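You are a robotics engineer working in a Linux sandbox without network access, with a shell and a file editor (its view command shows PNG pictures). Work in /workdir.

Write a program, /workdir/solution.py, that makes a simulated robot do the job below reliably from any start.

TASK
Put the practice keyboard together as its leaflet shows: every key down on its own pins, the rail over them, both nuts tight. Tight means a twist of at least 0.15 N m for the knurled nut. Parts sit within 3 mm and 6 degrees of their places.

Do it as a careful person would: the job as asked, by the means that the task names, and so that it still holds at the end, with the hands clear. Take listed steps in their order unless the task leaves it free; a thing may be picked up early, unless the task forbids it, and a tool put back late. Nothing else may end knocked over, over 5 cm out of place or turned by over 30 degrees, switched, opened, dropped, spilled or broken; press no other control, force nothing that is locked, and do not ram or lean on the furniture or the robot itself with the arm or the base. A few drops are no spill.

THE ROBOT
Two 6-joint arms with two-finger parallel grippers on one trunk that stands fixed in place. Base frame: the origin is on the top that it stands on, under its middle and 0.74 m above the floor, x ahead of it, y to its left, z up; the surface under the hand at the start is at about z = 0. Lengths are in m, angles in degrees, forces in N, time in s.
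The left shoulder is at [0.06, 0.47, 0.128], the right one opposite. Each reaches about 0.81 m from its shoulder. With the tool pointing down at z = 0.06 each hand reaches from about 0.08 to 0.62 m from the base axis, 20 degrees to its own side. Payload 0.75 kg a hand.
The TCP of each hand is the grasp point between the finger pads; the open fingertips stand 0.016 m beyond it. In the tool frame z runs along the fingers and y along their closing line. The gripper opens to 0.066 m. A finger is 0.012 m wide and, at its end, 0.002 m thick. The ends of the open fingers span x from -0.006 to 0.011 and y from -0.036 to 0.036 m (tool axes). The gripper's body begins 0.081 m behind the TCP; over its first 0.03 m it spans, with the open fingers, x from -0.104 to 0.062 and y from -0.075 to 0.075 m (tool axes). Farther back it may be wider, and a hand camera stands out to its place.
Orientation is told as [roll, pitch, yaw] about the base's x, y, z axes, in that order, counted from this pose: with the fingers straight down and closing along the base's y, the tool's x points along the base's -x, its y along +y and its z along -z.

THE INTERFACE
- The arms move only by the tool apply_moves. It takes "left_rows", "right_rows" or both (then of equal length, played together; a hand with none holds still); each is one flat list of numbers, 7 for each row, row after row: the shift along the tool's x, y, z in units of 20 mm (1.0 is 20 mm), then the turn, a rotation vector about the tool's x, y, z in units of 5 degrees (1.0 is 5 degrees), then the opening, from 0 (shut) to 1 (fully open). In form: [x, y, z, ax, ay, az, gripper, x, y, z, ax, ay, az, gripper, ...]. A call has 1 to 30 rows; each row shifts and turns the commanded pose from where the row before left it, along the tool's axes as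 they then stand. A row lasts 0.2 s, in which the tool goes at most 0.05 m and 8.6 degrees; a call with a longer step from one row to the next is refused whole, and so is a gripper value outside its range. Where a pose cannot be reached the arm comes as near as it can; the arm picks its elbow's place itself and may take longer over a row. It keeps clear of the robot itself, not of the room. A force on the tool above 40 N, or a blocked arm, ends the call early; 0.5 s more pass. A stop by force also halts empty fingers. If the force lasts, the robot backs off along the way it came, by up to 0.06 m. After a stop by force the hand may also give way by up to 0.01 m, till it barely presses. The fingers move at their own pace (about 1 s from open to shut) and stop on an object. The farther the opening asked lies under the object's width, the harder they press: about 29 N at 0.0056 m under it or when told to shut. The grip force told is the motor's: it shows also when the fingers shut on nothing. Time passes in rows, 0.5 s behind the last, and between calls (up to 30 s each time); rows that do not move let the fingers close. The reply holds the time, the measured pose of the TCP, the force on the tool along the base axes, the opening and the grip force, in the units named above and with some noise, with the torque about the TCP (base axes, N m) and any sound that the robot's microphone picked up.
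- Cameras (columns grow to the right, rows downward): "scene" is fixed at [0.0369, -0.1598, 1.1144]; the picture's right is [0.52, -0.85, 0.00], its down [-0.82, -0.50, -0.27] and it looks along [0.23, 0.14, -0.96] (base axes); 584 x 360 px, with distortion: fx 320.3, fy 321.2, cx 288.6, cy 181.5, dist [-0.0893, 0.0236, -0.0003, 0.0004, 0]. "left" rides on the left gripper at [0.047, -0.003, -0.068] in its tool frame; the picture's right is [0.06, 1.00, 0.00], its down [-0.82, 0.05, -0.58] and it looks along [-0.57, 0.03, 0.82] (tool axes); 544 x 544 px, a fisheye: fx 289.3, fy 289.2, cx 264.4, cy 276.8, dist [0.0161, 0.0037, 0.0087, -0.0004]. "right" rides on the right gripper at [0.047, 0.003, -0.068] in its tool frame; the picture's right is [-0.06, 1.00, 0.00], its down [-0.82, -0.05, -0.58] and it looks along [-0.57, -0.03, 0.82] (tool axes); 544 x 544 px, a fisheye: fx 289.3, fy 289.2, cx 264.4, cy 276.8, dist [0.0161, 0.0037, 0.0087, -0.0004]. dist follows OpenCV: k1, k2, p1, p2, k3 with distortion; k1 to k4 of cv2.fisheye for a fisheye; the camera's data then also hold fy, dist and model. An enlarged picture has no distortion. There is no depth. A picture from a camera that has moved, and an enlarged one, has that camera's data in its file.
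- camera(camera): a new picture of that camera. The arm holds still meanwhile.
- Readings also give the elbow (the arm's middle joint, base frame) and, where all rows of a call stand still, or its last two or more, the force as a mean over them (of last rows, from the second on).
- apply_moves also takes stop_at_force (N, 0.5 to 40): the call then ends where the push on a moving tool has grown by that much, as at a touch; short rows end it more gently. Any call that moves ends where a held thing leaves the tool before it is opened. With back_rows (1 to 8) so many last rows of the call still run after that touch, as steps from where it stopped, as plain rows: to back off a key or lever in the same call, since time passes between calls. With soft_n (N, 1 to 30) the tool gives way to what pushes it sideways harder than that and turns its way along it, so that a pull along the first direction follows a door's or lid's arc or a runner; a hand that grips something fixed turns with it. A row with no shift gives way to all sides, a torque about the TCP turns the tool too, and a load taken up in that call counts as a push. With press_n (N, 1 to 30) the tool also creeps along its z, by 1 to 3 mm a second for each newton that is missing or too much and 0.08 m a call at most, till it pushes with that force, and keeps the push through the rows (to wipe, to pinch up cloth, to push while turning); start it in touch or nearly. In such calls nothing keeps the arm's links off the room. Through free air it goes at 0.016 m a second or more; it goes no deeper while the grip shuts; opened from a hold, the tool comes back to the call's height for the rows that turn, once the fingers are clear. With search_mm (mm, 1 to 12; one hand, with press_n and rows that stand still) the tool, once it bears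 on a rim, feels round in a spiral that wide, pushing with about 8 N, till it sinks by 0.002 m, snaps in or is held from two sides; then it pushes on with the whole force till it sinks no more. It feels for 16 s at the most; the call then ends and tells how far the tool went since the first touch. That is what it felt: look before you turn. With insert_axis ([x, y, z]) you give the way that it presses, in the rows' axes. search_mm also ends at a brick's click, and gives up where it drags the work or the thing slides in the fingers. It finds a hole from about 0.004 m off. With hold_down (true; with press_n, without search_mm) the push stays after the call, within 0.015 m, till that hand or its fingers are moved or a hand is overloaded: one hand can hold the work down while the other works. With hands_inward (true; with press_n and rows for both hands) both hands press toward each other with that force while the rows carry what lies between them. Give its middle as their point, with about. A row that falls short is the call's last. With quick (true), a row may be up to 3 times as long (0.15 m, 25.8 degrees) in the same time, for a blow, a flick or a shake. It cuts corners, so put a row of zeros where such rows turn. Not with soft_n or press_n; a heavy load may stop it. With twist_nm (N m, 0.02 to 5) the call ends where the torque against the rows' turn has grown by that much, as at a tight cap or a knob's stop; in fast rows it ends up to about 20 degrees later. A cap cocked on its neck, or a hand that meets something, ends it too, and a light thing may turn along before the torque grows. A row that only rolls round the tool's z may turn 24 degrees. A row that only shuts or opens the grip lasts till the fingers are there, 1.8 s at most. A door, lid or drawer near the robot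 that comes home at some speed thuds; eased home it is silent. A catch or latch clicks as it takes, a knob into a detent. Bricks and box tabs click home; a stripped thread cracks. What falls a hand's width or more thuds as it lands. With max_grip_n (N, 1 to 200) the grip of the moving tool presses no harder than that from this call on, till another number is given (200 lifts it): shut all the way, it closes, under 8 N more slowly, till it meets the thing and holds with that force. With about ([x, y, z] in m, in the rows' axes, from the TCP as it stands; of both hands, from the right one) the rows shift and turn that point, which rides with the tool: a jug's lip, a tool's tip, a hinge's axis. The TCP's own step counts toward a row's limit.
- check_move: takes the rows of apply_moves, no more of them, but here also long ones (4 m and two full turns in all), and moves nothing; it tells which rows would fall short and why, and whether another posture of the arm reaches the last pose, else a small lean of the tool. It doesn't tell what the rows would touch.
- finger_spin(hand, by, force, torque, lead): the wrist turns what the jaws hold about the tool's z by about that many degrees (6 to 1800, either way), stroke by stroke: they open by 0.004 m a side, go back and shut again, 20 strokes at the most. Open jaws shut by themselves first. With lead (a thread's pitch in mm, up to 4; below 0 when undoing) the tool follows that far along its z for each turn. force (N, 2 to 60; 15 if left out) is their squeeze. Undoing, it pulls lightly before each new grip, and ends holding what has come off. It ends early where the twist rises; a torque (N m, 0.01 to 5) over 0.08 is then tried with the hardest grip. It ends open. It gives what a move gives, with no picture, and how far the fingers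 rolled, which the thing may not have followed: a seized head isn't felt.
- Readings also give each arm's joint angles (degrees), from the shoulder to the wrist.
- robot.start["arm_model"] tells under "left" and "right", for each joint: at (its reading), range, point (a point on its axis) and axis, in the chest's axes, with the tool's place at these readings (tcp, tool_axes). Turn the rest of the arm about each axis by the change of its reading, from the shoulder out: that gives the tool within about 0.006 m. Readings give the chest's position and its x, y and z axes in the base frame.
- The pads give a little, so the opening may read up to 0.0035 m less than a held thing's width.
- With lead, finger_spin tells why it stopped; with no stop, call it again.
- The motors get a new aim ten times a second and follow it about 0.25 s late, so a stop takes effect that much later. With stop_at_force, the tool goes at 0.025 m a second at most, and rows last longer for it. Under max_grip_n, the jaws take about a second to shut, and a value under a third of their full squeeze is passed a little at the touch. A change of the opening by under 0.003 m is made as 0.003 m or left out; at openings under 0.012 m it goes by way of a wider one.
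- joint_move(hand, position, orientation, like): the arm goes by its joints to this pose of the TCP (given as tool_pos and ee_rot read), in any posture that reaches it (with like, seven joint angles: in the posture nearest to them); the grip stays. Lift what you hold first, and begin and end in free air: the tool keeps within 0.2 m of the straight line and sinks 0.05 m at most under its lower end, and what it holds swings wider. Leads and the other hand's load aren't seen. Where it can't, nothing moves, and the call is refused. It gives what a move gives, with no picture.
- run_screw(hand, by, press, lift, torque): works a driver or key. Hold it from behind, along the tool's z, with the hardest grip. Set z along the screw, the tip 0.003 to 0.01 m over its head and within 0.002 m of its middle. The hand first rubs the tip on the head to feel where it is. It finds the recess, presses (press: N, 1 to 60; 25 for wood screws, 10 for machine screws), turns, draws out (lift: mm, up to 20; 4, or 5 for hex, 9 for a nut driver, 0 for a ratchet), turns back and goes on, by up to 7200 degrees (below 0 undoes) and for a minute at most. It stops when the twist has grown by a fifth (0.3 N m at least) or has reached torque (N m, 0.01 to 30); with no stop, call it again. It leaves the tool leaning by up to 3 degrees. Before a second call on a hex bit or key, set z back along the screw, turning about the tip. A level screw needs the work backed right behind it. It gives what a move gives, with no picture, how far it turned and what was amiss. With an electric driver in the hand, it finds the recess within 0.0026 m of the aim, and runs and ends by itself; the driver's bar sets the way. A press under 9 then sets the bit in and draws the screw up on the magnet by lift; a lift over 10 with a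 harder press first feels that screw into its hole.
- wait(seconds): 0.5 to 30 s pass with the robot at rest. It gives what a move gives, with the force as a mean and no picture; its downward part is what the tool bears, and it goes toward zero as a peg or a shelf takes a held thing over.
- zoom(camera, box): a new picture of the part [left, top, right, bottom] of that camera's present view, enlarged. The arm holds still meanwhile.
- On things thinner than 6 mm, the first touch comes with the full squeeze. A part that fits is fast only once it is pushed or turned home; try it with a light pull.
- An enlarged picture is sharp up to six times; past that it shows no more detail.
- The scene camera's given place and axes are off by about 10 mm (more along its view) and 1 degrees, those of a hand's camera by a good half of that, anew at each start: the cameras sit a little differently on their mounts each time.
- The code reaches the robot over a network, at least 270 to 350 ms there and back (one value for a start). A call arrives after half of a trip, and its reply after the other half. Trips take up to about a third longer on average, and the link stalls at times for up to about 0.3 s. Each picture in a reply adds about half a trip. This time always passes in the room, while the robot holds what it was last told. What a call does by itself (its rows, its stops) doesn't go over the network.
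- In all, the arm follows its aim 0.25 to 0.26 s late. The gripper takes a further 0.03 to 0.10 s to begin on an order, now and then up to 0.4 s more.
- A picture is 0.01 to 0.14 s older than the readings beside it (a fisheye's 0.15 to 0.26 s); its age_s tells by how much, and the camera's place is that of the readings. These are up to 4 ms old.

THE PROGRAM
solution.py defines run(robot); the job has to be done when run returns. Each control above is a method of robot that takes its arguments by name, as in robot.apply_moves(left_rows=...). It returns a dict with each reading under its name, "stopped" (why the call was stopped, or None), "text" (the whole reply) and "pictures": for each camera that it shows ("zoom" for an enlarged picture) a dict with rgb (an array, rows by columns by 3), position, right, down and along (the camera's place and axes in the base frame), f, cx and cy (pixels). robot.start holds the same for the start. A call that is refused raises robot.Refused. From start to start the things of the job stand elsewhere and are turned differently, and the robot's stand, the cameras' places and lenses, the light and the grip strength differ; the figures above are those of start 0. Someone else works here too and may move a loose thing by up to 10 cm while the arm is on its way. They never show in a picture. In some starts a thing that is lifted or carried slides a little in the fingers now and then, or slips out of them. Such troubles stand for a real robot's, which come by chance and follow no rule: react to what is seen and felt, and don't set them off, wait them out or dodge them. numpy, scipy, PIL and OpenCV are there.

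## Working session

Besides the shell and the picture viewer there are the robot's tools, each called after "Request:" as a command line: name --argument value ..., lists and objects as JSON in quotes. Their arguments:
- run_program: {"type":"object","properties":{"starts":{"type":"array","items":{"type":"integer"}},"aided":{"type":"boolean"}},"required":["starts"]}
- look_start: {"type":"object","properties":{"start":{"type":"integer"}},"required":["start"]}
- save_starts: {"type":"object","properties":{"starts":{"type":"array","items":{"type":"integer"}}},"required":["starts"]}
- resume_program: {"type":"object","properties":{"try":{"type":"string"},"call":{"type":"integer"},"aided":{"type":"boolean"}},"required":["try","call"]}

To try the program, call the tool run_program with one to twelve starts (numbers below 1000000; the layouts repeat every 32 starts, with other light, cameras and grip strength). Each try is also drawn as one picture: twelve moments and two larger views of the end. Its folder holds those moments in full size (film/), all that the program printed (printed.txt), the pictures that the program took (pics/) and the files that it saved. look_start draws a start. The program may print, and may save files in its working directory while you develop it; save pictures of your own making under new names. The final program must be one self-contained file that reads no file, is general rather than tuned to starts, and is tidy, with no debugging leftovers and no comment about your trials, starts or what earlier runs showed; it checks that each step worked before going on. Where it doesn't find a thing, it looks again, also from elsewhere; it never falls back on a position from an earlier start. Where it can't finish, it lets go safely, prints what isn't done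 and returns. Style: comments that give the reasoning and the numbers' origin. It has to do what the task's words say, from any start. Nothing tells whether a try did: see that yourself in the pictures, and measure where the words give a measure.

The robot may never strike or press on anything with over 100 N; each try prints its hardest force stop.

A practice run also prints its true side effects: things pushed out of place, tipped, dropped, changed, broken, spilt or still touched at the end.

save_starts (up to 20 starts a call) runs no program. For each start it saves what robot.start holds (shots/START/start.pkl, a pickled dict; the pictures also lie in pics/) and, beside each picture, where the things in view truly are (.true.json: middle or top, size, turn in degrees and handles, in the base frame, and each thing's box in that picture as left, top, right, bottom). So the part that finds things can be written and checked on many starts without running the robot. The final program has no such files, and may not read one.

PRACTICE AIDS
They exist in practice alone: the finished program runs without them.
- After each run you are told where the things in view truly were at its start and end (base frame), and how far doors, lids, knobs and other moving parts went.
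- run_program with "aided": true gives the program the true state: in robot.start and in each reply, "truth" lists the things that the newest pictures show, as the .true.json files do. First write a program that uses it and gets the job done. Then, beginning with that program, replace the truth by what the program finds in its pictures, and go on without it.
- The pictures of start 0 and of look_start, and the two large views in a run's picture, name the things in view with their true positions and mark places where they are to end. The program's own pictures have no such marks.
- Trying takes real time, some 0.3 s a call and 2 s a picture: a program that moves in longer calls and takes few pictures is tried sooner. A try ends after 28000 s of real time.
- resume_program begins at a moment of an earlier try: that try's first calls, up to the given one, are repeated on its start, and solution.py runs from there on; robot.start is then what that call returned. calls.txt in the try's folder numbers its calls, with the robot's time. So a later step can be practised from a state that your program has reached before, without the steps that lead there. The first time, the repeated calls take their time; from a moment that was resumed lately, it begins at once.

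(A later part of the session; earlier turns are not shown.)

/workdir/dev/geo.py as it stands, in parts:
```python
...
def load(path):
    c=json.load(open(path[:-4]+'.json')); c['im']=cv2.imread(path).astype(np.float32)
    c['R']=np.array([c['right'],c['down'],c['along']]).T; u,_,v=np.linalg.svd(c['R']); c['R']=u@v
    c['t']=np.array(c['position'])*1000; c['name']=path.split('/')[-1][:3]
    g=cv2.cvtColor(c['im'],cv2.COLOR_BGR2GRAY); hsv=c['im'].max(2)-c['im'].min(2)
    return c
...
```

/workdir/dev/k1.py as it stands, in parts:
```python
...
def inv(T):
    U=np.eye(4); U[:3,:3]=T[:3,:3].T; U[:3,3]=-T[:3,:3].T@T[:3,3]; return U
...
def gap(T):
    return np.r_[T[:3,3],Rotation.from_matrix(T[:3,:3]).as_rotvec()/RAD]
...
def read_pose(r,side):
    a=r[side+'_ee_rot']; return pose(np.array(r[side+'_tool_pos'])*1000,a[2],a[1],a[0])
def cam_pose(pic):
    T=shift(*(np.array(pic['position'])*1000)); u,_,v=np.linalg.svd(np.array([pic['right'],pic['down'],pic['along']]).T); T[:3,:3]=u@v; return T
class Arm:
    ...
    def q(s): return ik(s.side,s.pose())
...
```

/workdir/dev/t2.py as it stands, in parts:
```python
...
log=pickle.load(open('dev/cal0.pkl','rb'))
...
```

```bash
cd /workdir; ls; ls dev runs; cat dev/k1.py
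```

```text
dev
pics
runs
shots
solution.py
start0
dev:
a1.py
ba0.pkl
ba0.py
ba1.py
ba2.pkl
ba2.py
ba3.pkl
ba3.py
ba4.py
base0.py
cal0.pkl
geo.py
k1.py
mk.sh
t1.py
t2.py
t3.py
t4.py
tile.py
v1.py

runs:
003_start2
004_start0
005_start0
006_start0
007_start0
008_start3
import numpy as np, cv2, pickle
from scipy.spatial.transform import Rotation
np.set_printoptions(precision=2,suppress=True,linewidth=200)
RAD=np.pi/180
def shift(x=0.,y=0.,z=0.):
    T=np.eye(4); T[:3,3]=x,y,z; return T
def turn(axis,deg):
    c,s=np.cos(deg*RAD),np.sin(deg*RAD); i,j={'x':(1,2),'y':(2,0),'z':(0,1)}[axis]
    T=np.eye(4); T[i,i]=T[j,j]=c; T[i,j],T[j,i]=-s,s; return T
def inv(T):
    U=np.eye(4); U[:3,:3]=T[:3,:3].T; U[:3,3]=-T[:3,:3].T@T[:3,3]; return U
def nudge(v):
    T=shift(*v[:3]); T[:3,:3]=Rotation.from_rotvec(np.asarray(v[3:])*RAD).as_matrix(); return T
def gap(T):
    return np.r_[T[:3,3],Rotation.from_matrix(T[:3,:3]).as_rotvec()/RAD]
def moved(T,P): return np.asarray(P,float)@T[:3,:3].T+T[:3,3]
def wrap(a): return (a+180)%360-180
DOWN=turn('y',180)
SHOULDER={'left':np.array([60,470,128.1]),'right':np.array([60,-470,128.1])}
UPPER=(59.55,300.); FORE=300.; HAND=199.7
def links(side,q):
    A=shift(*SHOULDER[side])@turn('z',q[0]); B=A@turn('y',q[1]); C=B@shift(UPPER[0],0,UPPER[1])@turn('y',q[2]-90)
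    D=C@shift(FORE)@turn('x',q[3]); E=D@turn('y',q[4]); F=E@shift(HAND)@turn('x',q[5])@turn('y',90)
    return A,B,C,D,E,F
def fk(side,q): return links(side,q)[-1]
def ik(side,T):
    w=T[:3,3]-HAND*T[:3,2]-SHOULDER[side]; h=np.arctan2(w[1],w[0])/RAD; r=np.hypot(w[0],w[1]); d=np.linalg.norm(w); u=np.hypot(*UPPER)
    if d>=u+FORE: return None
    lean=np.arctan2(*UPPER)/RAD
    s=np.arctan2(r,w[2])/RAD-np.arccos((u*u+d*d-FORE**2)/(2*u*d))/RAD-lean
    e=180-np.arccos((u*u+FORE**2-d*d)/(2*u*FORE))/RAD+lean
    M=(inv(turn('z',h)@turn('y',s+e-90))@T@turn('y',-90))[:3,:3]
    return np.array([h,s,e,np.arctan2(M[1,0],-M[2,0])/RAD,np.arccos(np.clip(M[0,0],-1,1))/RAD,np.arctan2(M[0,1],M[0,2])/RAD])
def pose(p,yaw=0,pitch=0,roll=0): return shift(*p)@turn('z',yaw)@turn('y',pitch)@turn('x',roll)@DOWN
def read_pose(r,side):
    a=r[side+'_ee_rot']; return pose(np.array(r[side+'_tool_pos'])*1000,a[2],a[1],a[0])
def cam_pose(pic):
    T=shift(*(np.array(pic['position'])*1000)); u,_,v=np.linalg.svd(np.array([pic['right'],pic['down'],pic['along']]).T); T[:3,:3]=u@v; return T
class Arm:
    def __init__(s,robot,side):
        s.robot=robot; s.side=side; s.last=robot.start; s.cmd=read_pose(s.last,side); s.grip=1.0
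    def pose(s): return read_pose(s.last,s.side)
    def q(s): return ik(s.side,s.pose())
    def play(s,poses,hold=0,**kw):
        rows=[]
        for T in poses:
            g=gap(inv(s.cmd)@T); rows.append(list(g[:3]/20)+list(g[3:]/5)+[s.grip]); s.cmd=T
        rows+=[[0]*6+[s.grip]]*hold
        for i in range(0,len(rows),30):
            s.last=s.robot.apply_moves(**{s.side+'_rows':[float(v) for r in rows[i:i+30] for v in r]},**kw)
        return s.last
    def go(s,T,step=30,hold=0,**kw):
        assert ik(s.side,T) is not None,'reach'
        g=gap(inv(s.cmd)@T); n=int(max(1,np.ceil(np.linalg.norm(g[:3])/step),np.ceil(np.linalg.norm(g[3:])/7)))
        return s.play([s.cmd@nudge(g*(i+1)/n) for i in range(n)],hold,**kw)
    def goq(s,q,n=None,hold=0):
        q0=ik(s.side,s.cmd)
        if n is None: n=int(np.ceil(abs(q-q0).max()/3))
        n=max(n,1)
        return s.play([fk(s.side,q0+(q-q0)*(i+1)/n) for i in range(n)],hold)
if __name__=='__main__':
    for st in (0,2,7):
        d=pickle.load(open(f'shots/{st}/start.pkl','rb'))
        for side in ('left','right'):
            T=read_pose(d,side); q=ik(side,T); print(q,d['arm_model'][side]['at'],gap(inv(fk(side,q))@T).round(3))
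            np.set_printoptions(precision=3); print('   ',gap(inv(T)@cam_pose(d['pictures'][side])))
```

```bash
cd /workdir; cat dev/v1.py; cat dev/a1.py; cat dev/mk.sh; sed -n '/^def run/,$p' solution.py
```

```text
COLOUR=dict(table=(205,135,78),plate=(165,102,66),felt=(85,135,80),cloth=(170,58,62),paper=(255,255,250),wood=(245,215,145),ivory=(255,255,245),
 ebony=(58,50,47),lead=(150,140,135),steel=(215,210,205),rail=(55,50,50),hole=(60,35,20),
 red=(245,85,75),orange=(255,165,75),yellow=(255,235,90),green=(115,205,85),teal=(70,200,180),blue=(85,135,220),purple=(185,100,200),pink=(255,190,210))
NOTES=['red','orange','yellow','green','teal','blue','purple','pink']
class Shape:
    def __init__(s,parts,step=2.5):
        s.parts=parts
        s.box=np.array([p[1:7] for p in parts],float).reshape(-1,3,2); s.round=np.array([len(p)>7 for p in parts])
        s.colour=np.array([COLOUR[p[0]] for p in parts],float)
        P=[];T=[]
        for b,rd in zip(s.box,s.round):
            size=b[:,1]-b[:,0]
            if rd:
                a=np.linspace(0,2*np.pi,int(np.pi*size[0]/step*1.5)+4,endpoint=False)
                for z in b[2][int(size[2]<2):]:
                    P+=list(np.c_[b[0].mean()+size[0]/2*np.cos(a),b[1].mean()+size[0]/2*np.sin(a),z+0*a]); T+=list(np.c_[-np.sin(a),np.cos(a),0*a])
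                continue
            for ax in range(3):
                if size[ax]<3: continue
                n=max(2,int(size[ax]/step)); u,v=[k for k in range(3) if k!=ax]
                for cu in b[u]:
                    for cv in b[v][int(v==2 and size[2]<2):]:
                        p=np.zeros((n,3)); p[:,u]=cu; p[:,v]=cv; p[:,ax]=b[ax,0]+size[ax]*(np.arange(n)+1)/(n+1)
                        P+=list(p); T+=[np.eye(3)[ax]]*n
        s.P,s.T=np.array(P),np.array(T)
    def cast(s,o,d):
        with np.errstate(all='ignore'):
            t=(s.box-o[:,None])[None].astype(np.float32)/d[:,None,:,None].astype(np.float32)
            near,far=np.minimum(t[...,0],t[...,1]),np.maximum(t[...,0],t[...,1])
            lo,hi=near.max(2),far.min(2)
            if s.round.any():
                b=s.box[s.round]; c=b[:,:2].mean(2)-o[:2]; r=(b[:,0,1]-b[:,0,0])/2; dd=(d[:,:2]**2).sum(1)[:,None]
                m=d[:,:2]@c.T/dd; w=np.sqrt(m*m-((c*c).sum(1)-r*r)/dd)
                lo[:,s.round]=np.maximum(lo[:,s.round],m-w); hi[:,s.round]=np.minimum(hi[:,s.round],m+w)
            lo=np.where((lo<hi)&(lo>0),lo,np.inf)
        k=lo.argmin(1); return lo[np.arange(len(k)),k],k
class View:
    def __init__(s,pic):
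        s.rgb=np.asarray(pic['rgb'],np.float32); s.f=np.array([pic['f'],pic.get('fy',pic['f'])]); s.c=np.array([pic['cx'],pic['cy']])
        s.k=pic['dist'] if pic.get('model')=='fisheye' else None
        s.size=np.array(s.rgb.shape[1::-1])
    def bend(s,th): k=s.k; t=th*th; return th*(1+t*(k[0]+t*(k[1]+t*(k[2]+t*k[3]))))
    def project(s,X):
        if s.k is None: return s.c+s.f*X[...,:2]/np.maximum(X[...,2:],1e-3)
        r=np.linalg.norm(X[...,:2],axis=-1,keepdims=True)+1e-9
        return s.c+s.f*X[...,:2]/r*s.bend(np.minimum(np.arctan2(r,X[...,2:]),1.6))
    def rays(s,uv):
        m=(uv-s.c)/s.f
        if s.k is None: d=np.c_[m,np.ones(len(m))]; return d/np.linalg.norm(d,axis=1,keepdims=True)
        r=np.linalg.norm(m,axis=1,keepdims=True)+1e-9; g=np.linspace(0,1.6,400); th=np.interp(r,s.bend(g),g)
        return np.c_[m/r*np.sin(th),np.cos(th)]
    def inside(s,uv,margin=4):
        ok=((uv>=margin)&(uv<=s.size-1-margin)).all(-1)
        return ok if s.k is None else ok&(np.linalg.norm(uv-s.c,axis=-1)<300-margin)
    def at(s,uv): 
        uv=uv.astype(np.float32); return cv2.remap(s.rgb,uv[...,0],uv[...,1],cv2.INTER_LINEAR,borderMode=cv2.BORDER_REPLICATE)
def look_up(scene,d):
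    depth=np.full(len(d),np.inf); col=np.full((len(d),3),np.nan)
    for shape,T in scene:
        t,k=shape.cast(inv(T)[:3,3],d@T[:3,:3]); m=t<depth; depth[m]=t[m]; col[m]=shape.colour[k[m]]
    return depth,col
def whiten(g):
    l=g.mean(-1,keepdims=True); return (g-l)+0.35*l
def edges(view,shape,T,others,reach):
    X=moved(T,shape.P); uv=view.project(X); keep=np.flatnonzero(view.inside(uv)&(X[:,2]>10)); X,uv=X[keep],uv[keep]
    dist=np.linalg.norm(X,axis=1); t=view.project(X+0.1*shape.T[keep]@T[:3,:3].T)-uv; ln=np.linalg.norm(t,axis=1); t/=ln[:,None]+1e-9; n=t[:,::-1]*[1,-1]
    scene=[(shape,T)]+others
    da,ca=look_up(scene,view.rays(uv+1.5*n)); db,cb=look_up(scene,view.rays(uv-1.5*n))
    want=whiten(2*(ca-cb)/(ca+cb+20)); size=np.linalg.norm(want,axis=1)
    ok=(look_up(scene,X/dist[:,None])[0]>dist-0.8)&(size>0.15)&(ln*dist/view.f[0]>0.03)
    keep,uv,t,n,want,size,dist=[a[ok] for a in (keep,uv,t,n,want,size,dist)]
    if len(keep)<5: return None
    R=int(np.clip(reach*view.f[0]/np.median(dist),3,60)); s=np.arange(-R-3,R+3.01,0.5)
    line=uv[:,None]+s[:,None]*n[:,None]
    prof=sum(view.at(line+k*t[:,None]) for k in (-1.5,-0.5,0.5,1.5))/4
    hi,lo=prof[:,10:],prof[:,:-10]; s=s[5:-5]; step=prof[:,7:-3]-prof[:,3:-7]
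    g=whiten(2*(hi-lo)/(hi+lo+20)); along=(g*want[:,None]).sum(2)/size[:,None]; cos=along/(np.linalg.norm(g,axis=2)+0.02)
    score=np.clip(along/size[:,None]*1.5,0,1)*np.clip((cos-0.5)/0.35,0,1)
    m=np.linalg.norm(step,axis=2); a,b,c=m[:,:-2],m[:,1:-1],m[:,2:]
    score=score[:,1:-1]*((b>=a)&(b>c)&view.inside(line[:,6:-6],2)); pos=s[1:-1]+0.25*np.clip((a-c)/(a-2*b+c-1e-6),-1,1)
    top=np.argsort(-score*np.exp(-0.3*(pos/R)**2),axis=1)[:,:4]
    return dict(keep=keep,P=shape.P[keep],uv=uv,n=n,pos=np.take_along_axis(pos,top,1),score=np.take_along_axis(score,top,1),px=view.f[0]/dist)
def fit(views,shape,T,others,sd,reaches=(8,3,1.2),prior=None):
    prior=T if prior is None else prior; W=np.diag(1/np.asarray(sd,float)**2) if np.ndim(sd)==1 else sd
    for reach in reaches:
        E=[(v,e) for v in views for e in [edges(v,shape,T,others,reach)] if e]
        if not E: return T,0.,W,[]
        for sigma in np.geomspace(reach/2,reach/5,6):
            H=W.copy(); b=-W@gap(inv(prior)@T); hit=[]
            for v,e in E:
                def off(U): return ((v.project(moved(U,e['P']))-e['uv'])*e['n']).sum(1)
                now=off(T); J=np.stack([(off(T@nudge(d))-now)/0.02 for d in np.eye(6)*0.02],1)
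                sg=np.hypot(sigma*e['px'],0.6); r=e['pos']-now[:,None]; w=e['score']*np.exp(-0.5*(r/sg[:,None])**2)
                tot=w.sum(1); res=(w*r).sum(1)/(tot+1e-9); wt=tot/(tot+0.15); hit.append(tot)
                e['wt']=wt; e['res']=res
                wt=wt/sg**2/6
                H+=J.T@(J*wt[:,None]); b+=J.T@(wt*res)
            T=T@nudge(np.linalg.solve(H,b))
    return T,float(np.mean(np.concatenate(hit)>0.3)),H,E
def overlay(view,e,scale=1.5):
    im=cv2.resize(view.rgb[...,::-1],None,fx=scale,fy=scale,interpolation=cv2.INTER_CUBIC).clip(0,255).astype(np.uint8)
    for u,w in zip(e['uv'],e['wt']):
        u=((u+0.5)*scale).astype(int); cv2.circle(im,tuple(map(int,u)),1,(255,255,0) if w>0.6 else (255,0,255),-1)
    return im
TABLE=Shape([('table',-2000,2000,-2000,2000,-20,0)],1000)
def bed_parts():
    p=[('plate',-120,120,-119,119,0,10),('paper',-94,94,-117,-104,10,10.1),('felt',-95,95,-95,-33,10,11),('cloth',-95,95,5.5,13.5,10,22),('felt',-95,95,84.7,107,10,20.4)]
    for s in (-1,1): p+=[('plate',s*108.2-10.7,s*108.2+10.7,18.8,44,10,45),('steel',s*108-4,s*108+4,27.5,35.5,45,72,1)]
    for i,n in enumerate(NOTES): x=-82.25+23.5*i; p.append((n,x-10.3,x+10.3,-115.7,-105.3,10.1,10.15))
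    return p
BED=Shape(bed_parts())
from scipy.optimize import least_squares
MOUNT={'left':nudge([47,-2.75,-68.4,-28.13,-26.51,83.66]),'right':nudge([47,2.75,-68.4,-26.88,-28.59,90.2])}
def gravity(side,q):
    L=links(side,q); ax=[L[0][:3,2],L[1][:3,1],L[2][:3,1],L[3][:3,0],L[4][:3,1],L[5][:3,2]]; org=[l[:3,3] for l in L]
    ms=[(1,moved(L[1],[20,0,200]),0.8),(2,moved(L[2],[150,0,0]),0.7),(4,moved(L[4],[90,0,0]),0.8)]
    return np.array([sum(np.cross(p-org[j],[0,0,-9.81e-3*m])@ax[j] for k,p,m in ms if k>=j) for j in range(6)])
class CArm(Arm):
    def __init__(s,robot,side,off,mount):
        Arm.__init__(s,robot,side); s.off=np.array(off); s.M=MOUNT[side]@nudge(mount)
        s.lag=np.array([[-0.12,-1.5,0.0,0.05,-0.45,-0.3],[0.12,0.1,1.0,0.45,0.0,0.3]])
        if side=='left': s.lag[:,3]=[-0.45,-0.05]
        s.log=[]
    def tool(s): return fk(s.side,s.q()+s.off)
    def cam(s): return s.tool()@s.M
    def step(s,qt,n=None,hold=0,dead=(0.03,0.03,0.05,0.1,0.1,0.1),**kw):
        q=s.q(); c=ik(s.side,s.cmd); e=qt-q; up=(e>0).astype(int); go=abs(e)>dead
        c1=np.where(go,qt+s.lag[up,np.arange(6)],c); c0=np.where(go,q+s.lag[up,np.arange(6)],c)
        if n is None: n=int(np.ceil(abs(e).max()/3))
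        s.play([fk(s.side,c0+(c1-c0)*(i+1)/n) for i in range(n)],hold,**kw)
        q2=s.q(); m=(q2-q)*np.sign(e)>0.15
        for j in np.flatnonzero(m&go): s.lag[up[j],j]=c1[j]-q2[j]
        s.log.append((qt,q,c,c1,q2))
    def to(s,T,tol=0.5,tries=5,verbose=True,**kw):
        qt=ik(s.side,T)-s.off
        for i in range(tries):
            s.step(qt,**kw); g=gap(inv(T)@s.tool())
            if verbose: print(s.side,i,'err',g,'dq',s.q()-qt,'lag',ik(s.side,s.cmd)-s.q(),s.last['stopped'])
            if np.linalg.norm(g[:3])<tol and abs(g[3:]).max()<0.4: break
    def zoom(s,P,half):
        X=moved(inv(s.cam()),P); v=View(s.robot.start['pictures'][s.side]); h=289*half/np.linalg.norm(X)
        u=np.clip(v.project(X),h,544-h)
        return s.robot.zoom(camera=s.side,box=[int(u[0]-h),int(u[1]-h),int(u[0]+h),int(u[1]+h)])['pictures']['zoom']
def eye(P,dist,yaw,pitch,roll=0):
    T=pose([0,0,0],yaw,pitch,roll); T[:3,3]=np.array(P)-dist*T[:3,:3]@[-0.34,0,0.94]-T[:3,:3]@[47,0,-68]; return T
#!/bin/bash
( sed '/^if __name__/,$d' dev/k1.py; cat dev/v1.py dev/a1.py; cat ) > solution.py
def run(robot):
    R=CArm(robot,'right',[0]*6,[0]*6); L=CArm(robot,'left',[0]*6,[0]*6)
    L.to(pose([250,450,250]),tries=1,verbose=False)
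    out=[]
    for a,p in ((R,[310,-20,110]),(R,[300,-330,110]),(L,[310,20,110])):
        if a is L: R.to(pose([250,-450,250]),tries=1,verbose=False)
        a.to(pose(p),tries=1,verbose=False)
        q0=ik(a.side,a.cmd); d=np.array([0.06,0.2,0.2,0.15,0.15,0.15]); seq=[]
        k=0
        for s in [1]*16+[-1]*24+[1]*16:
            k+=s; a.goq(q0+d*k,n=1); seq.append((ik(a.side,a.cmd),a.q(),a.last['t']))
        for i in range(5):
            a.last=robot.wait(seconds=2); seq.append((ik(a.side,a.cmd),a.q(),a.last['t']))
        for s in [4]*3+[-4]*5+[4]*4:
            k+=s; a.goq(q0+d*k,n=1); seq.append((ik(a.side,a.cmd),a.q(),a.last['t']))
        out.append(seq)
    pickle.dump(out,open('log.pkl','wb'))
```

```bash
cd /workdir; cat > dev/p1.py <<'EOF'
import pickle, numpy as np, cv2
out=pickle.load(open('runs/008_start3/log.pkl','rb'))
W,H=300,260
im=np.full((H*3,W*6,3),255,np.uint8)
for r,seq in enumerate(out):
    c=np.array([s[0] for s in seq]); q=np.array([s[1] for s in seq])
    for j in range(6):
        lo=min(c[:,j].min(),q[:,j].min()); hi=max(c[:,j].max(),q[:,j].max())
        def Y(v): return int(r*H+H-10-(v-lo)/(hi-lo)*(H-30))
        for a,col in ((c,(0,0,255)),(q,(255,0,0))):
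            for i in range(len(a)): cv2.circle(im,(int(j*W+10+i*(W-20)/len(a)),Y(a[i,j])),1,col,-1)
        cv2.putText(im,f'j{j} range {hi-lo:.2f}',(j*W+5,r*H+14),0,0.45,(0,0,0))
cv2.imwrite('pics/fr.png',im)
np.set_printoptions(precision=2,suppress=True,linewidth=200)
seq=out[0]
c=np.array([s[0] for s in seq]); q=np.array([s[1] for s in seq])
for i in range(len(c)): print(i, c[i]-q[i], q[i]-q[i-1], round(seq[i][2],1))
EOF
python3 dev/p1.py
```

```text
0 [-0.07  0.19  0.06  0.29 -0.   -0.01] [-0.66 -2.94 -2.58 -2.06 -2.14 -2.29] 9.1
1 [-0.04  0.29  0.25  0.45  0.04 -0.29] [ 0.03  0.11  0.01 -0.01  0.11  0.43] 10.1
2 [ 0.03  0.23  0.35  0.2  -0.01 -0.18] [-0.01  0.26  0.09  0.39  0.19  0.04] 11.2
3 [ 0.04  0.14  0.53  0.37  0.01 -0.08] [ 0.05  0.29  0.02 -0.01  0.14  0.05] 12.2
4 [ 0.02  0.3   0.33  0.48  0.02 -0.  ] [0.08 0.04 0.4  0.03 0.14 0.07] 13.3
5 [0.03 0.29 0.16 0.29 0.11 0.16] [ 0.04  0.2   0.38  0.35  0.05 -0.02] 14.3
6 [ 0.05  0.24  0.24  0.42  0.19 -0.21] [0.04 0.25 0.12 0.02 0.07 0.53] 15.4
7 [ 0.07  0.18  0.47  0.22  0.16 -0.04] [ 0.04  0.26 -0.04  0.36  0.18 -0.02] 16.4
8 [0.07 0.21 0.48 0.33 0.09 0.07] [0.06 0.17 0.2  0.04 0.22 0.03] 17.6
9 [0.11 0.34 0.24 0.44 0.18 0.24] [ 0.02  0.08  0.44  0.04  0.07 -0.01] 18.6
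10 [ 0.11  0.26  0.42  0.24  0.15 -0.  ] [0.06 0.28 0.03 0.35 0.18 0.39] 19.8
11 [0.04 0.29 0.35 0.35 0.15 0.15] [ 0.13  0.17  0.26  0.04  0.15 -0.01] 20.8
12 [ 0.06  0.33  0.33  0.39  0.12 -0.3 ] [0.04 0.16 0.23 0.11 0.18 0.6 ] 21.9
13 [ 0.01  0.16  0.38  0.38 -0.07 -0.28] [0.1  0.36 0.14 0.16 0.33 0.13] 23.1
14 [ 0.05  0.27  0.37  0.49  0.03 -0.12] [ 0.02  0.1   0.21  0.05  0.05 -0.01] 24.1
15 [0.09 0.35 0.27 0.22 0.07 0.03] [0.02 0.11 0.3  0.42 0.11 0.01] 25.2
16 [ 0.03 -0.09  0.17  0.02 -0.3  -0.09] [ 0.    0.24 -0.1   0.05  0.22 -0.03] 26.2
17 [-0.05 -0.29  0.14  0.15 -0.48 -0.22] [ 0.02  0.01 -0.17 -0.28  0.03 -0.02] 27.2
18 [-0.11 -0.43  0.02  0.22 -0.33 -0.44] [-0.   -0.07 -0.08 -0.22 -0.3   0.06] 28.3
19 [-0.05 -0.69  0.34  0.06 -0.55 -0.  ] [-0.11  0.07 -0.53  0.01  0.07 -0.58] 29.3
20 [-0.12 -0.87  0.18  0.28 -0.14 -0.15] [ 0.   -0.02 -0.04 -0.36 -0.57 -0.01] 30.4
21 [-0.04 -1.03  0.03  0.11 -0.3  -0.06] [-0.13 -0.04 -0.05  0.02  0.01 -0.23] 31.4
22 [-0.11 -1.22  0.11  0.18 -0.51 -0.28] [ 0.01 -0.01 -0.28 -0.22  0.06  0.06] 32.5
23 [-0.13 -1.33 -0.02  0.16 -0.41 -0.43] [-0.04 -0.09 -0.06 -0.13 -0.25  0.  ] 33.7
24 [-0.12 -1.55  0.11  0.15 -0.62 -0.14] [-0.08  0.02 -0.34 -0.13  0.06 -0.44] 34.7
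25 [-0.14 -1.53 -0.04  0.16 -0.05 -0.31] [-0.04 -0.22 -0.04 -0.17 -0.72  0.02] 35.8
26 [-0.16 -1.55 -0.23  0.1  -0.13 -0.45] [-0.04 -0.18 -0.02 -0.09 -0.07 -0.01] 36.8
27 [-0.16 -1.48 -0.08 -0.03 -0.01 -0.07] [-0.06 -0.26 -0.35 -0.02 -0.27 -0.53] 37.9
28 [-0.14 -1.63 -0.04 -0.09 -0.18 -0.16] [-0.08 -0.05 -0.24 -0.09  0.02 -0.06] 38.9
29 [-0.07 -1.79  0.22 -0.12 -0.42 -0.31] [-0.13 -0.05 -0.46 -0.13  0.1   0.  ] 40.0
30 [-0.13 -1.87  0.51 -0.15 -0.55 -0.4 ] [ 0.01 -0.12 -0.49 -0.12 -0.02 -0.06] 41.0
31 [-0.13 -1.81  0.12  0.25 -0.49 -0.07] [-0.06 -0.26  0.19 -0.55 -0.21 -0.48] 42.0
32 [-0.18 -1.6   0.01  0.21 -0.29 -0.23] [-0.01 -0.41 -0.09 -0.1  -0.36  0.01] 43.1
33 [-0.2  -1.54 -0.2   0.17 -0.06 -0.36] [-0.04 -0.26  0.01 -0.11 -0.38 -0.02] 44.1
34 [-0.04 -1.7  -0.02  0.05 -0.26 -0.29] [-0.22 -0.04 -0.37 -0.03  0.05 -0.22] 45.2
35 [-0.09 -1.62  0.08  0.   -0.35  0.07] [-0.02 -0.28 -0.3  -0.1  -0.06 -0.51] 46.2
36 [-0.05 -1.37 -0.21 -0.09 -0.15 -0.09] [-0.09 -0.45  0.08 -0.05 -0.35  0.01] 47.3
37 [-0.05 -1.56 -0.11 -0.21 -0.47 -0.18] [-0.06 -0.01 -0.29 -0.04  0.16 -0.06] 48.3
38 [-0.05 -1.37 -0.23  0.12 -0.12  0.  ] [-0.06 -0.39 -0.08 -0.48 -0.5  -0.33] 49.4
39 [-0.06 -1.48 -0.28 -0.04 -0.28 -0.19] [-0.05 -0.09 -0.15  0.01  0.01  0.05] 50.4
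40 [ 0.01 -1.2  -0.06  0.14 -0.09 -0.03] [-0.01 -0.08 -0.02 -0.04 -0.04 -0.01] 51.5
41 [ 0.07 -0.97  0.04  0.16  0.16  0.13] [-0.   -0.03  0.09  0.14 -0.1  -0.02] 52.5
42 [ 0.11 -0.83  0.02  0.28  0.22  0.26] [0.02 0.06 0.22 0.02 0.09 0.03] 53.5
43 [ 0.09 -0.56  0.11  0.43  0.05 -0.08] [ 0.08 -0.07  0.11  0.01  0.33  0.48] 54.6
44 [-0.01 -0.31  0.24  0.54  0.09  0.02] [ 0.16 -0.05  0.07  0.04  0.11  0.06] 55.6
45 [ 0.03 -0.12  0.34  0.3   0.01  0.19] [ 0.02  0.01  0.1   0.39  0.23 -0.02] 56.7
46 [-0.    0.07 -0.01  0.44  0.13 -0.17] [0.09 0.01 0.56 0.01 0.03 0.5 ] 57.7
47 [ 0.06  0.22  0.24  0.24  0.1  -0.08] [ 0.    0.06 -0.05  0.35  0.18  0.06] 58.8
48 [ 0.    0.12  0.48  0.37 -0.09  0.05] [ 0.12  0.29 -0.05  0.02  0.34  0.02] 59.8
49 [-0.02  0.06  0.6   0.49  0.05  0.22] [ 0.09  0.26  0.09  0.03  0.01 -0.02] 60.8
50 [ 0.01  0.09  0.6   0.3  -0.06 -0.01] [0.02 0.18 0.2  0.34 0.26 0.38] 61.9
51 [0.03 0.34 0.33 0.36 0.24 0.11] [ 0.05 -0.05  0.47  0.08 -0.15  0.03] 62.9
52 [0.07 0.21 0.44 0.17 0.16 0.19] [0.02 0.32 0.09 0.34 0.23 0.06] 64.0
53 [ 0.08  0.31  0.25  0.32  0.14 -0.1 ] [ 0.05  0.11  0.39 -0.    0.17  0.44] 65.0
54 [ 0.02  0.21  0.5   0.47  0.09 -0.05] [ 0.11  0.29 -0.05 -0.    0.21  0.11] 66.0
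55 [0.09 0.23 0.44 0.27 0.05 0.07] [-0.01  0.19  0.26  0.35  0.18  0.02] 67.1
56 [ 0.07  0.04  0.43  0.32 -0.06  0.05] [ 0.02  0.18  0.02 -0.05  0.11  0.02] 69.9
57 [ 0.1   0.02  0.38  0.23 -0.04  0.1 ] [-0.03  0.02  0.04  0.09 -0.02 -0.04] 72.8
58 [ 0.06  0.01  0.33  0.28 -0.06  0.06] [ 0.04  0.01  0.06 -0.04  0.02  0.04] 75.6
59 [ 0.04 -0.05  0.34  0.32 -0.11  0.03] [ 0.02  0.06 -0.02 -0.05  0.05  0.03] 78.4
60 [ 0.03 -0.07  0.32  0.32 -0.07  0.02] [ 0.01  0.02  0.02  0.   -0.04  0.01] 81.3
61 [0.1  0.33 0.28 0.54 0.05 0.18] [0.17 0.41 0.84 0.38 0.49 0.44] 82.3
62 [0.17 0.36 0.45 0.29 0.23 0.18] [0.16 0.77 0.63 0.85 0.41 0.61] 83.3
63 [ 0.06  0.11  0.84  0.53 -0.2  -0.02] [0.35 1.05 0.42 0.35 1.04 0.8 ] 84.4
64 [-0.1  -0.71  0.21  0.08 -0.63 -0.1 ] [-0.08  0.02 -0.18 -0.15 -0.18 -0.53] 85.4
65 [-0.14 -1.59  0.61  0.16 -0.85 -0.24] [-0.2   0.08 -1.19 -0.69 -0.38 -0.46] 86.5
66 [-0.05 -1.96  0.81  0.19 -1.07 -0.24] [-0.33 -0.43 -1.   -0.62 -0.39 -0.6 ] 87.6
67 [-0.07 -1.47  0.06  0.01 -0.47 -0.29] [-0.22 -1.3  -0.05 -0.42 -1.2  -0.55] 88.8
68 [ 0.03 -1.75  0.35 -0.2  -0.79 -0.04] [-0.35 -0.51 -1.09 -0.39 -0.27 -0.84] 89.8
69 [ 0.14 -0.86  0.43  0.4  -0.02  0.04] [ 0.13 -0.1   0.72  0.   -0.18  0.52] 90.8
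70 [ 0.13 -0.04  0.49  0.49  0.06 -0.01] [ 0.25 -0.01  0.75  0.5   0.52  0.65] 91.9
71 [ 0.15  0.13  0.78  0.25 -0.17  0.07] [0.22 0.63 0.51 0.84 0.83 0.51] 92.9
72 [ 0.16  0.25  0.47  0.48  0.11 -0.06] [0.23 0.68 1.11 0.37 0.33 0.73] 94.2
```

View /workdir/pics/fr.png

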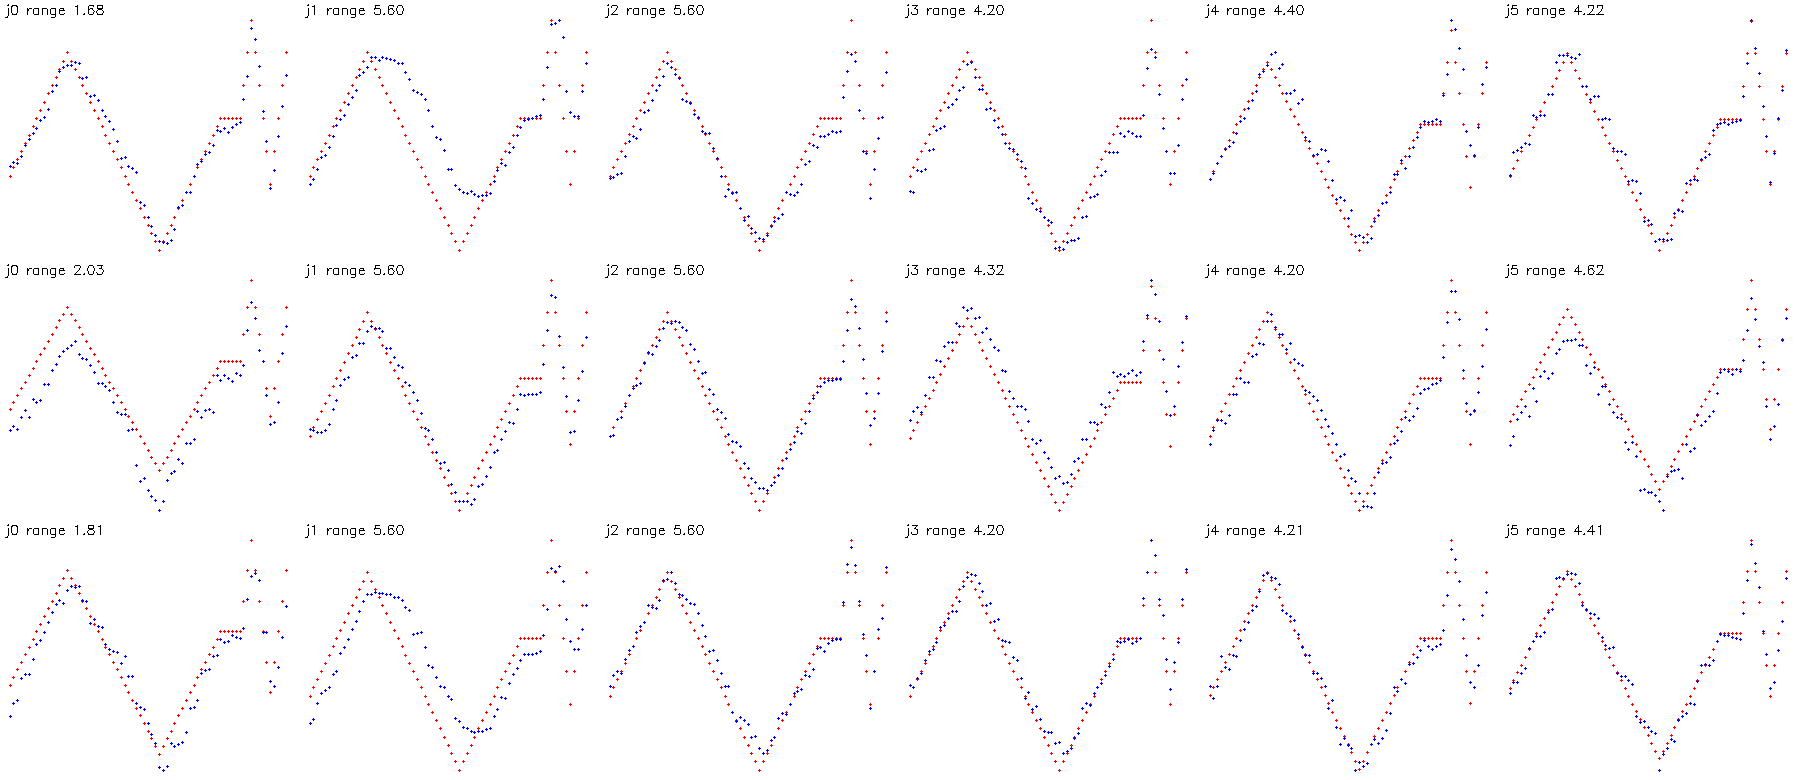

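```bash
cd /workdir; python3 - <<'EOF'
import json,glob
t=json.load(open('shots/0/pics/000_scene.true.json'))
print(type(t))
for k in (t if isinstance(t,list) else t.get('things',t)): print(k)
names={}
for f in glob.glob('shots/*/pics/*.true.json'):
    for k in json.load(open(f)): names.setdefault(k['name'],0); names[k['name']]+=1
print(names)
EOF
python3 - <<'EOF'
import sys; sys.path.insert(0,'/workdir/dev')
from k1 import *
np.set_printoptions(precision=2,suppress=True,linewidth=200)
for st in range(0,32,3):
    d=pickle.load(open(f'/workdir/shots/{st}/start.pkl','rb'))
    print(st,*[gap(inv(read_pose(d,s))@cam_pose(d['pictures'][s])) for s in ('left','right')], d['pictures']['left']['f'],d['pictures']['left']['cx'])
EOF
```

```text
<class 'dict'>
{'name': 'key bed', 'centre': [0.305, -0.025, 0.038], 'size': [0.24, 0.238, 0.075], 'yaw': -99.0, 'tilt': 0, 'foot_top_z': [0.0, 0.075], 'box': [239, 139, 334, 230]}
{'name': 'red dot key', 'centre': [0.324, -0.293, 0.009], 'size': [0.022, 0.211, 0.018], 'yaw': 94.0, 'tilt': 0, 'foot_top_z': [0.0, 0.018], 'box': [342, 195, 365, 247]}
{'name': 'sharp key', 'centre': [0.318, 0.201, 0.014], 'size': [0.012, 0.16, 0.028], 'yaw': -89.0, 'tilt': 0, 'foot_top_z': [0.0, 0.028], 'box': [222, 130, 247, 168]}
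{'name': 'orange dot key', 'centre': [0.32, 0.385, 0.009], 'size': [0.022, 0.211, 0.018], 'yaw': -90.0, 'tilt': 0, 'foot_top_z': [0.0, 0.018], 'box': [176, 115, 205, 149]}
{'name': 'sharp key', 'centre': [0.268, -0.243, 0.014], 'size': [0.012, 0.16, 0.028], 'yaw': -87.0, 'tilt': 0, 'foot_top_z': [0.0, 0.028], 'box': [323, 203, 347, 245]}
{'name': 'yellow dot key', 'centre': [0.308, 0.327, 0.009], 'size': [0.022, 0.211, 0.018], 'yaw': -101.0, 'tilt': 0, 'foot_top_z': [0.0, 0.018], 'box': [183, 120, 225, 157]}
{'name': 'green dot key', 'centre': [0.299, -0.454, 0.009], 'size': [0.022, 0.211, 0.018], 'yaw': -93.0, 'tilt': 0, 'foot_top_z': [0.0, 0.018], 'box': [374, 221, 408, 276]}
{'name': 'sharp key', 'centre': [0.354, -0.505, 0.014], 'size': [0.012, 0.16, 0.028], 'yaw': 100.0, 'tilt': 0, 'foot_top_z': [0.0, 0.028], 'box': [408, 219, 422, 258]}
{'name': 'teal dot key', 'centre': [0.333, 0.15, 0.009], 'size': [0.022, 0.211, 0.018], 'yaw': -87.0, 'tilt': 0, 'foot_top_z': [0.0, 0.018], 'box': [232, 129, 266, 179]}
{'name': 'sharp key', 'centre': [0.4, 0.46, 0.014], 'size': [0.012, 0.16, 0.028], 'yaw': -106.0, 'tilt': 0, 'foot_top_z': [0.0, 0.028], 'box': [190, 85, 210, 98]}
{'name': 'blue dot key', 'centre': [0.32, -0.193, 0.009], 'size': [0.022, 0.211, 0.018], 'yaw': -90.0, 'tilt': 0, 'foot_top_z': [0.0, 0.018], 'box': [313, 178, 346, 232]}
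{'name': 'sharp key', 'centre': [0.354, -0.339, 0.014], 'size': [0.012, 0.16, 0.028], 'yaw': -87.0, 'tilt': 0, 'foot_top_z': [0.0, 0.028], 'box': [360, 204, 378, 239]}
{'name': 'purple dot key', 'centre': [0.28, -0.387, 0.009], 'size': [0.022, 0.211, 0.018], 'yaw': -84.0, 'tilt': 0, 'foot_top_z': [0.0, 0.018], 'box': [358, 223, 382, 273]}
{'name': 'pink dot key', 'centre': [0.292, 0.255, 0.009], 'size': [0.022, 0.211, 0.018], 'yaw': -82.0, 'tilt': 0, 'foot_top_z': [0.0, 0.018], 'box': [203, 121, 236, 174]}
{'name': 'key stop rail', 'centre': [0.475, 0.265, 0.006], 'size': [0.24, 0.022, 0.012], 'yaw': -90.0, 'tilt': 0, 'foot_top_z': [0.0, 0.012]}
{'name': 'knurled nut', 'centre': [0.571, -0.351, 0.007], 'size': [0.025, 0.025, 0.014], 'yaw': 68.0, 'tilt': 0, 'foot_top_z': [0.0, 0.014], 'box': [397, 165, 404, 172]}
0 [ 47.2   -2.61 -67.95 -28.22 -26.52  83.61] [ 47.61   3.64 -69.05 -26.93 -28.61  90.17] 289.3 264.4
3 [ 47.2   -2.69 -68.25 -28.05 -26.52  83.6 ] [ 48.29   2.77 -68.8  -26.88 -28.58  90.24] 289.3 264.4
6 [ 46.81  -2.72 -68.23 -28.15 -26.42  83.48] [ 46.26   3.44 -68.87 -26.88 -28.54  90.05] 289.3 264.4
9 [ 47.    -2.71 -67.96 -28.1  -26.37  83.54] [ 48.12   1.86 -69.12 -26.86 -28.44  90.08] 289.3 264.4
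12 [ 47.05  -2.78 -67.95 -28.09 -26.41  83.61] [ 47.62   4.08 -68.84 -26.96 -28.47  90.21] 289.3 264.4
15 [ 47.05  -2.78 -67.85 -28.08 -26.35  83.67] [ 45.6    1.79 -69.32 -26.86 -28.44  90.24] 289.3 264.4
18 [ 47.08  -2.49 -68.14 -28.17 -26.51  83.59] [ 48.     3.88 -69.12 -26.95 -28.51  90.14] 289.3 264.4
21 [ 47.    -2.91 -68.05 -28.09 -26.4   83.64] [ 46.63   4.14 -69.18 -26.87 -28.5   90.21] 289.3 264.4
24 [ 47.06  -2.74 -68.24 -28.06 -26.38  83.57] [ 48.2    2.36 -68.99 -26.79 -28.52  90.13] 289.3 264.4
27 [ 47.16  -2.74 -67.94 -28.12 -26.49  83.6 ] [ 48.15   1.38 -69.02 -26.9  -28.55  90.12] 289.3 264.4
30 [ 46.78  -2.87 -68.45 -28.21 -26.46  83.61] [ 48.17   1.56 -69.34 -26.99 -28.53  90.27] 289.3 264.4Traceback (most recent call last):
  File "<stdin>", line 7, in <module>
TypeError: string indices must be integers, not 'str'
```

```bash
cd /workdir; cat dev/tile.py; python3 dev/tile.py pics/m.png 3 1.1 shots/{0,2,5,11,16,18,28,29,30}/pics/000_scene.png
```

```text
import cv2, numpy as np, sys
out=sys.argv[1]; cols=int(sys.argv[2]); scale=float(sys.argv[3]); fs=sys.argv[4:]
ims=[]
for f in fs:
    im=cv2.imread(f)
    im=cv2.resize(im,None,fx=scale,fy=scale,interpolation=cv2.INTER_CUBIC if scale>1 else cv2.INTER_AREA)
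    cv2.putText(im,f.split('/')[-1][:-4],(3,14),0,0.5,(0,255,255),1)
    ims.append(im)
H=max(i.shape[0] for i in ims); W=max(i.shape[1] for i in ims)
ims=[cv2.copyMakeBorder(i,0,H-i.shape[0],0,W-i.shape[1],0) for i in ims]
while len(ims)%cols: ims.append(np.zeros_like(ims[0]))
cv2.imwrite(out,np.vstack([np.hstack(ims[i:i+cols]) for i in range(0,len(ims),cols)]))
```

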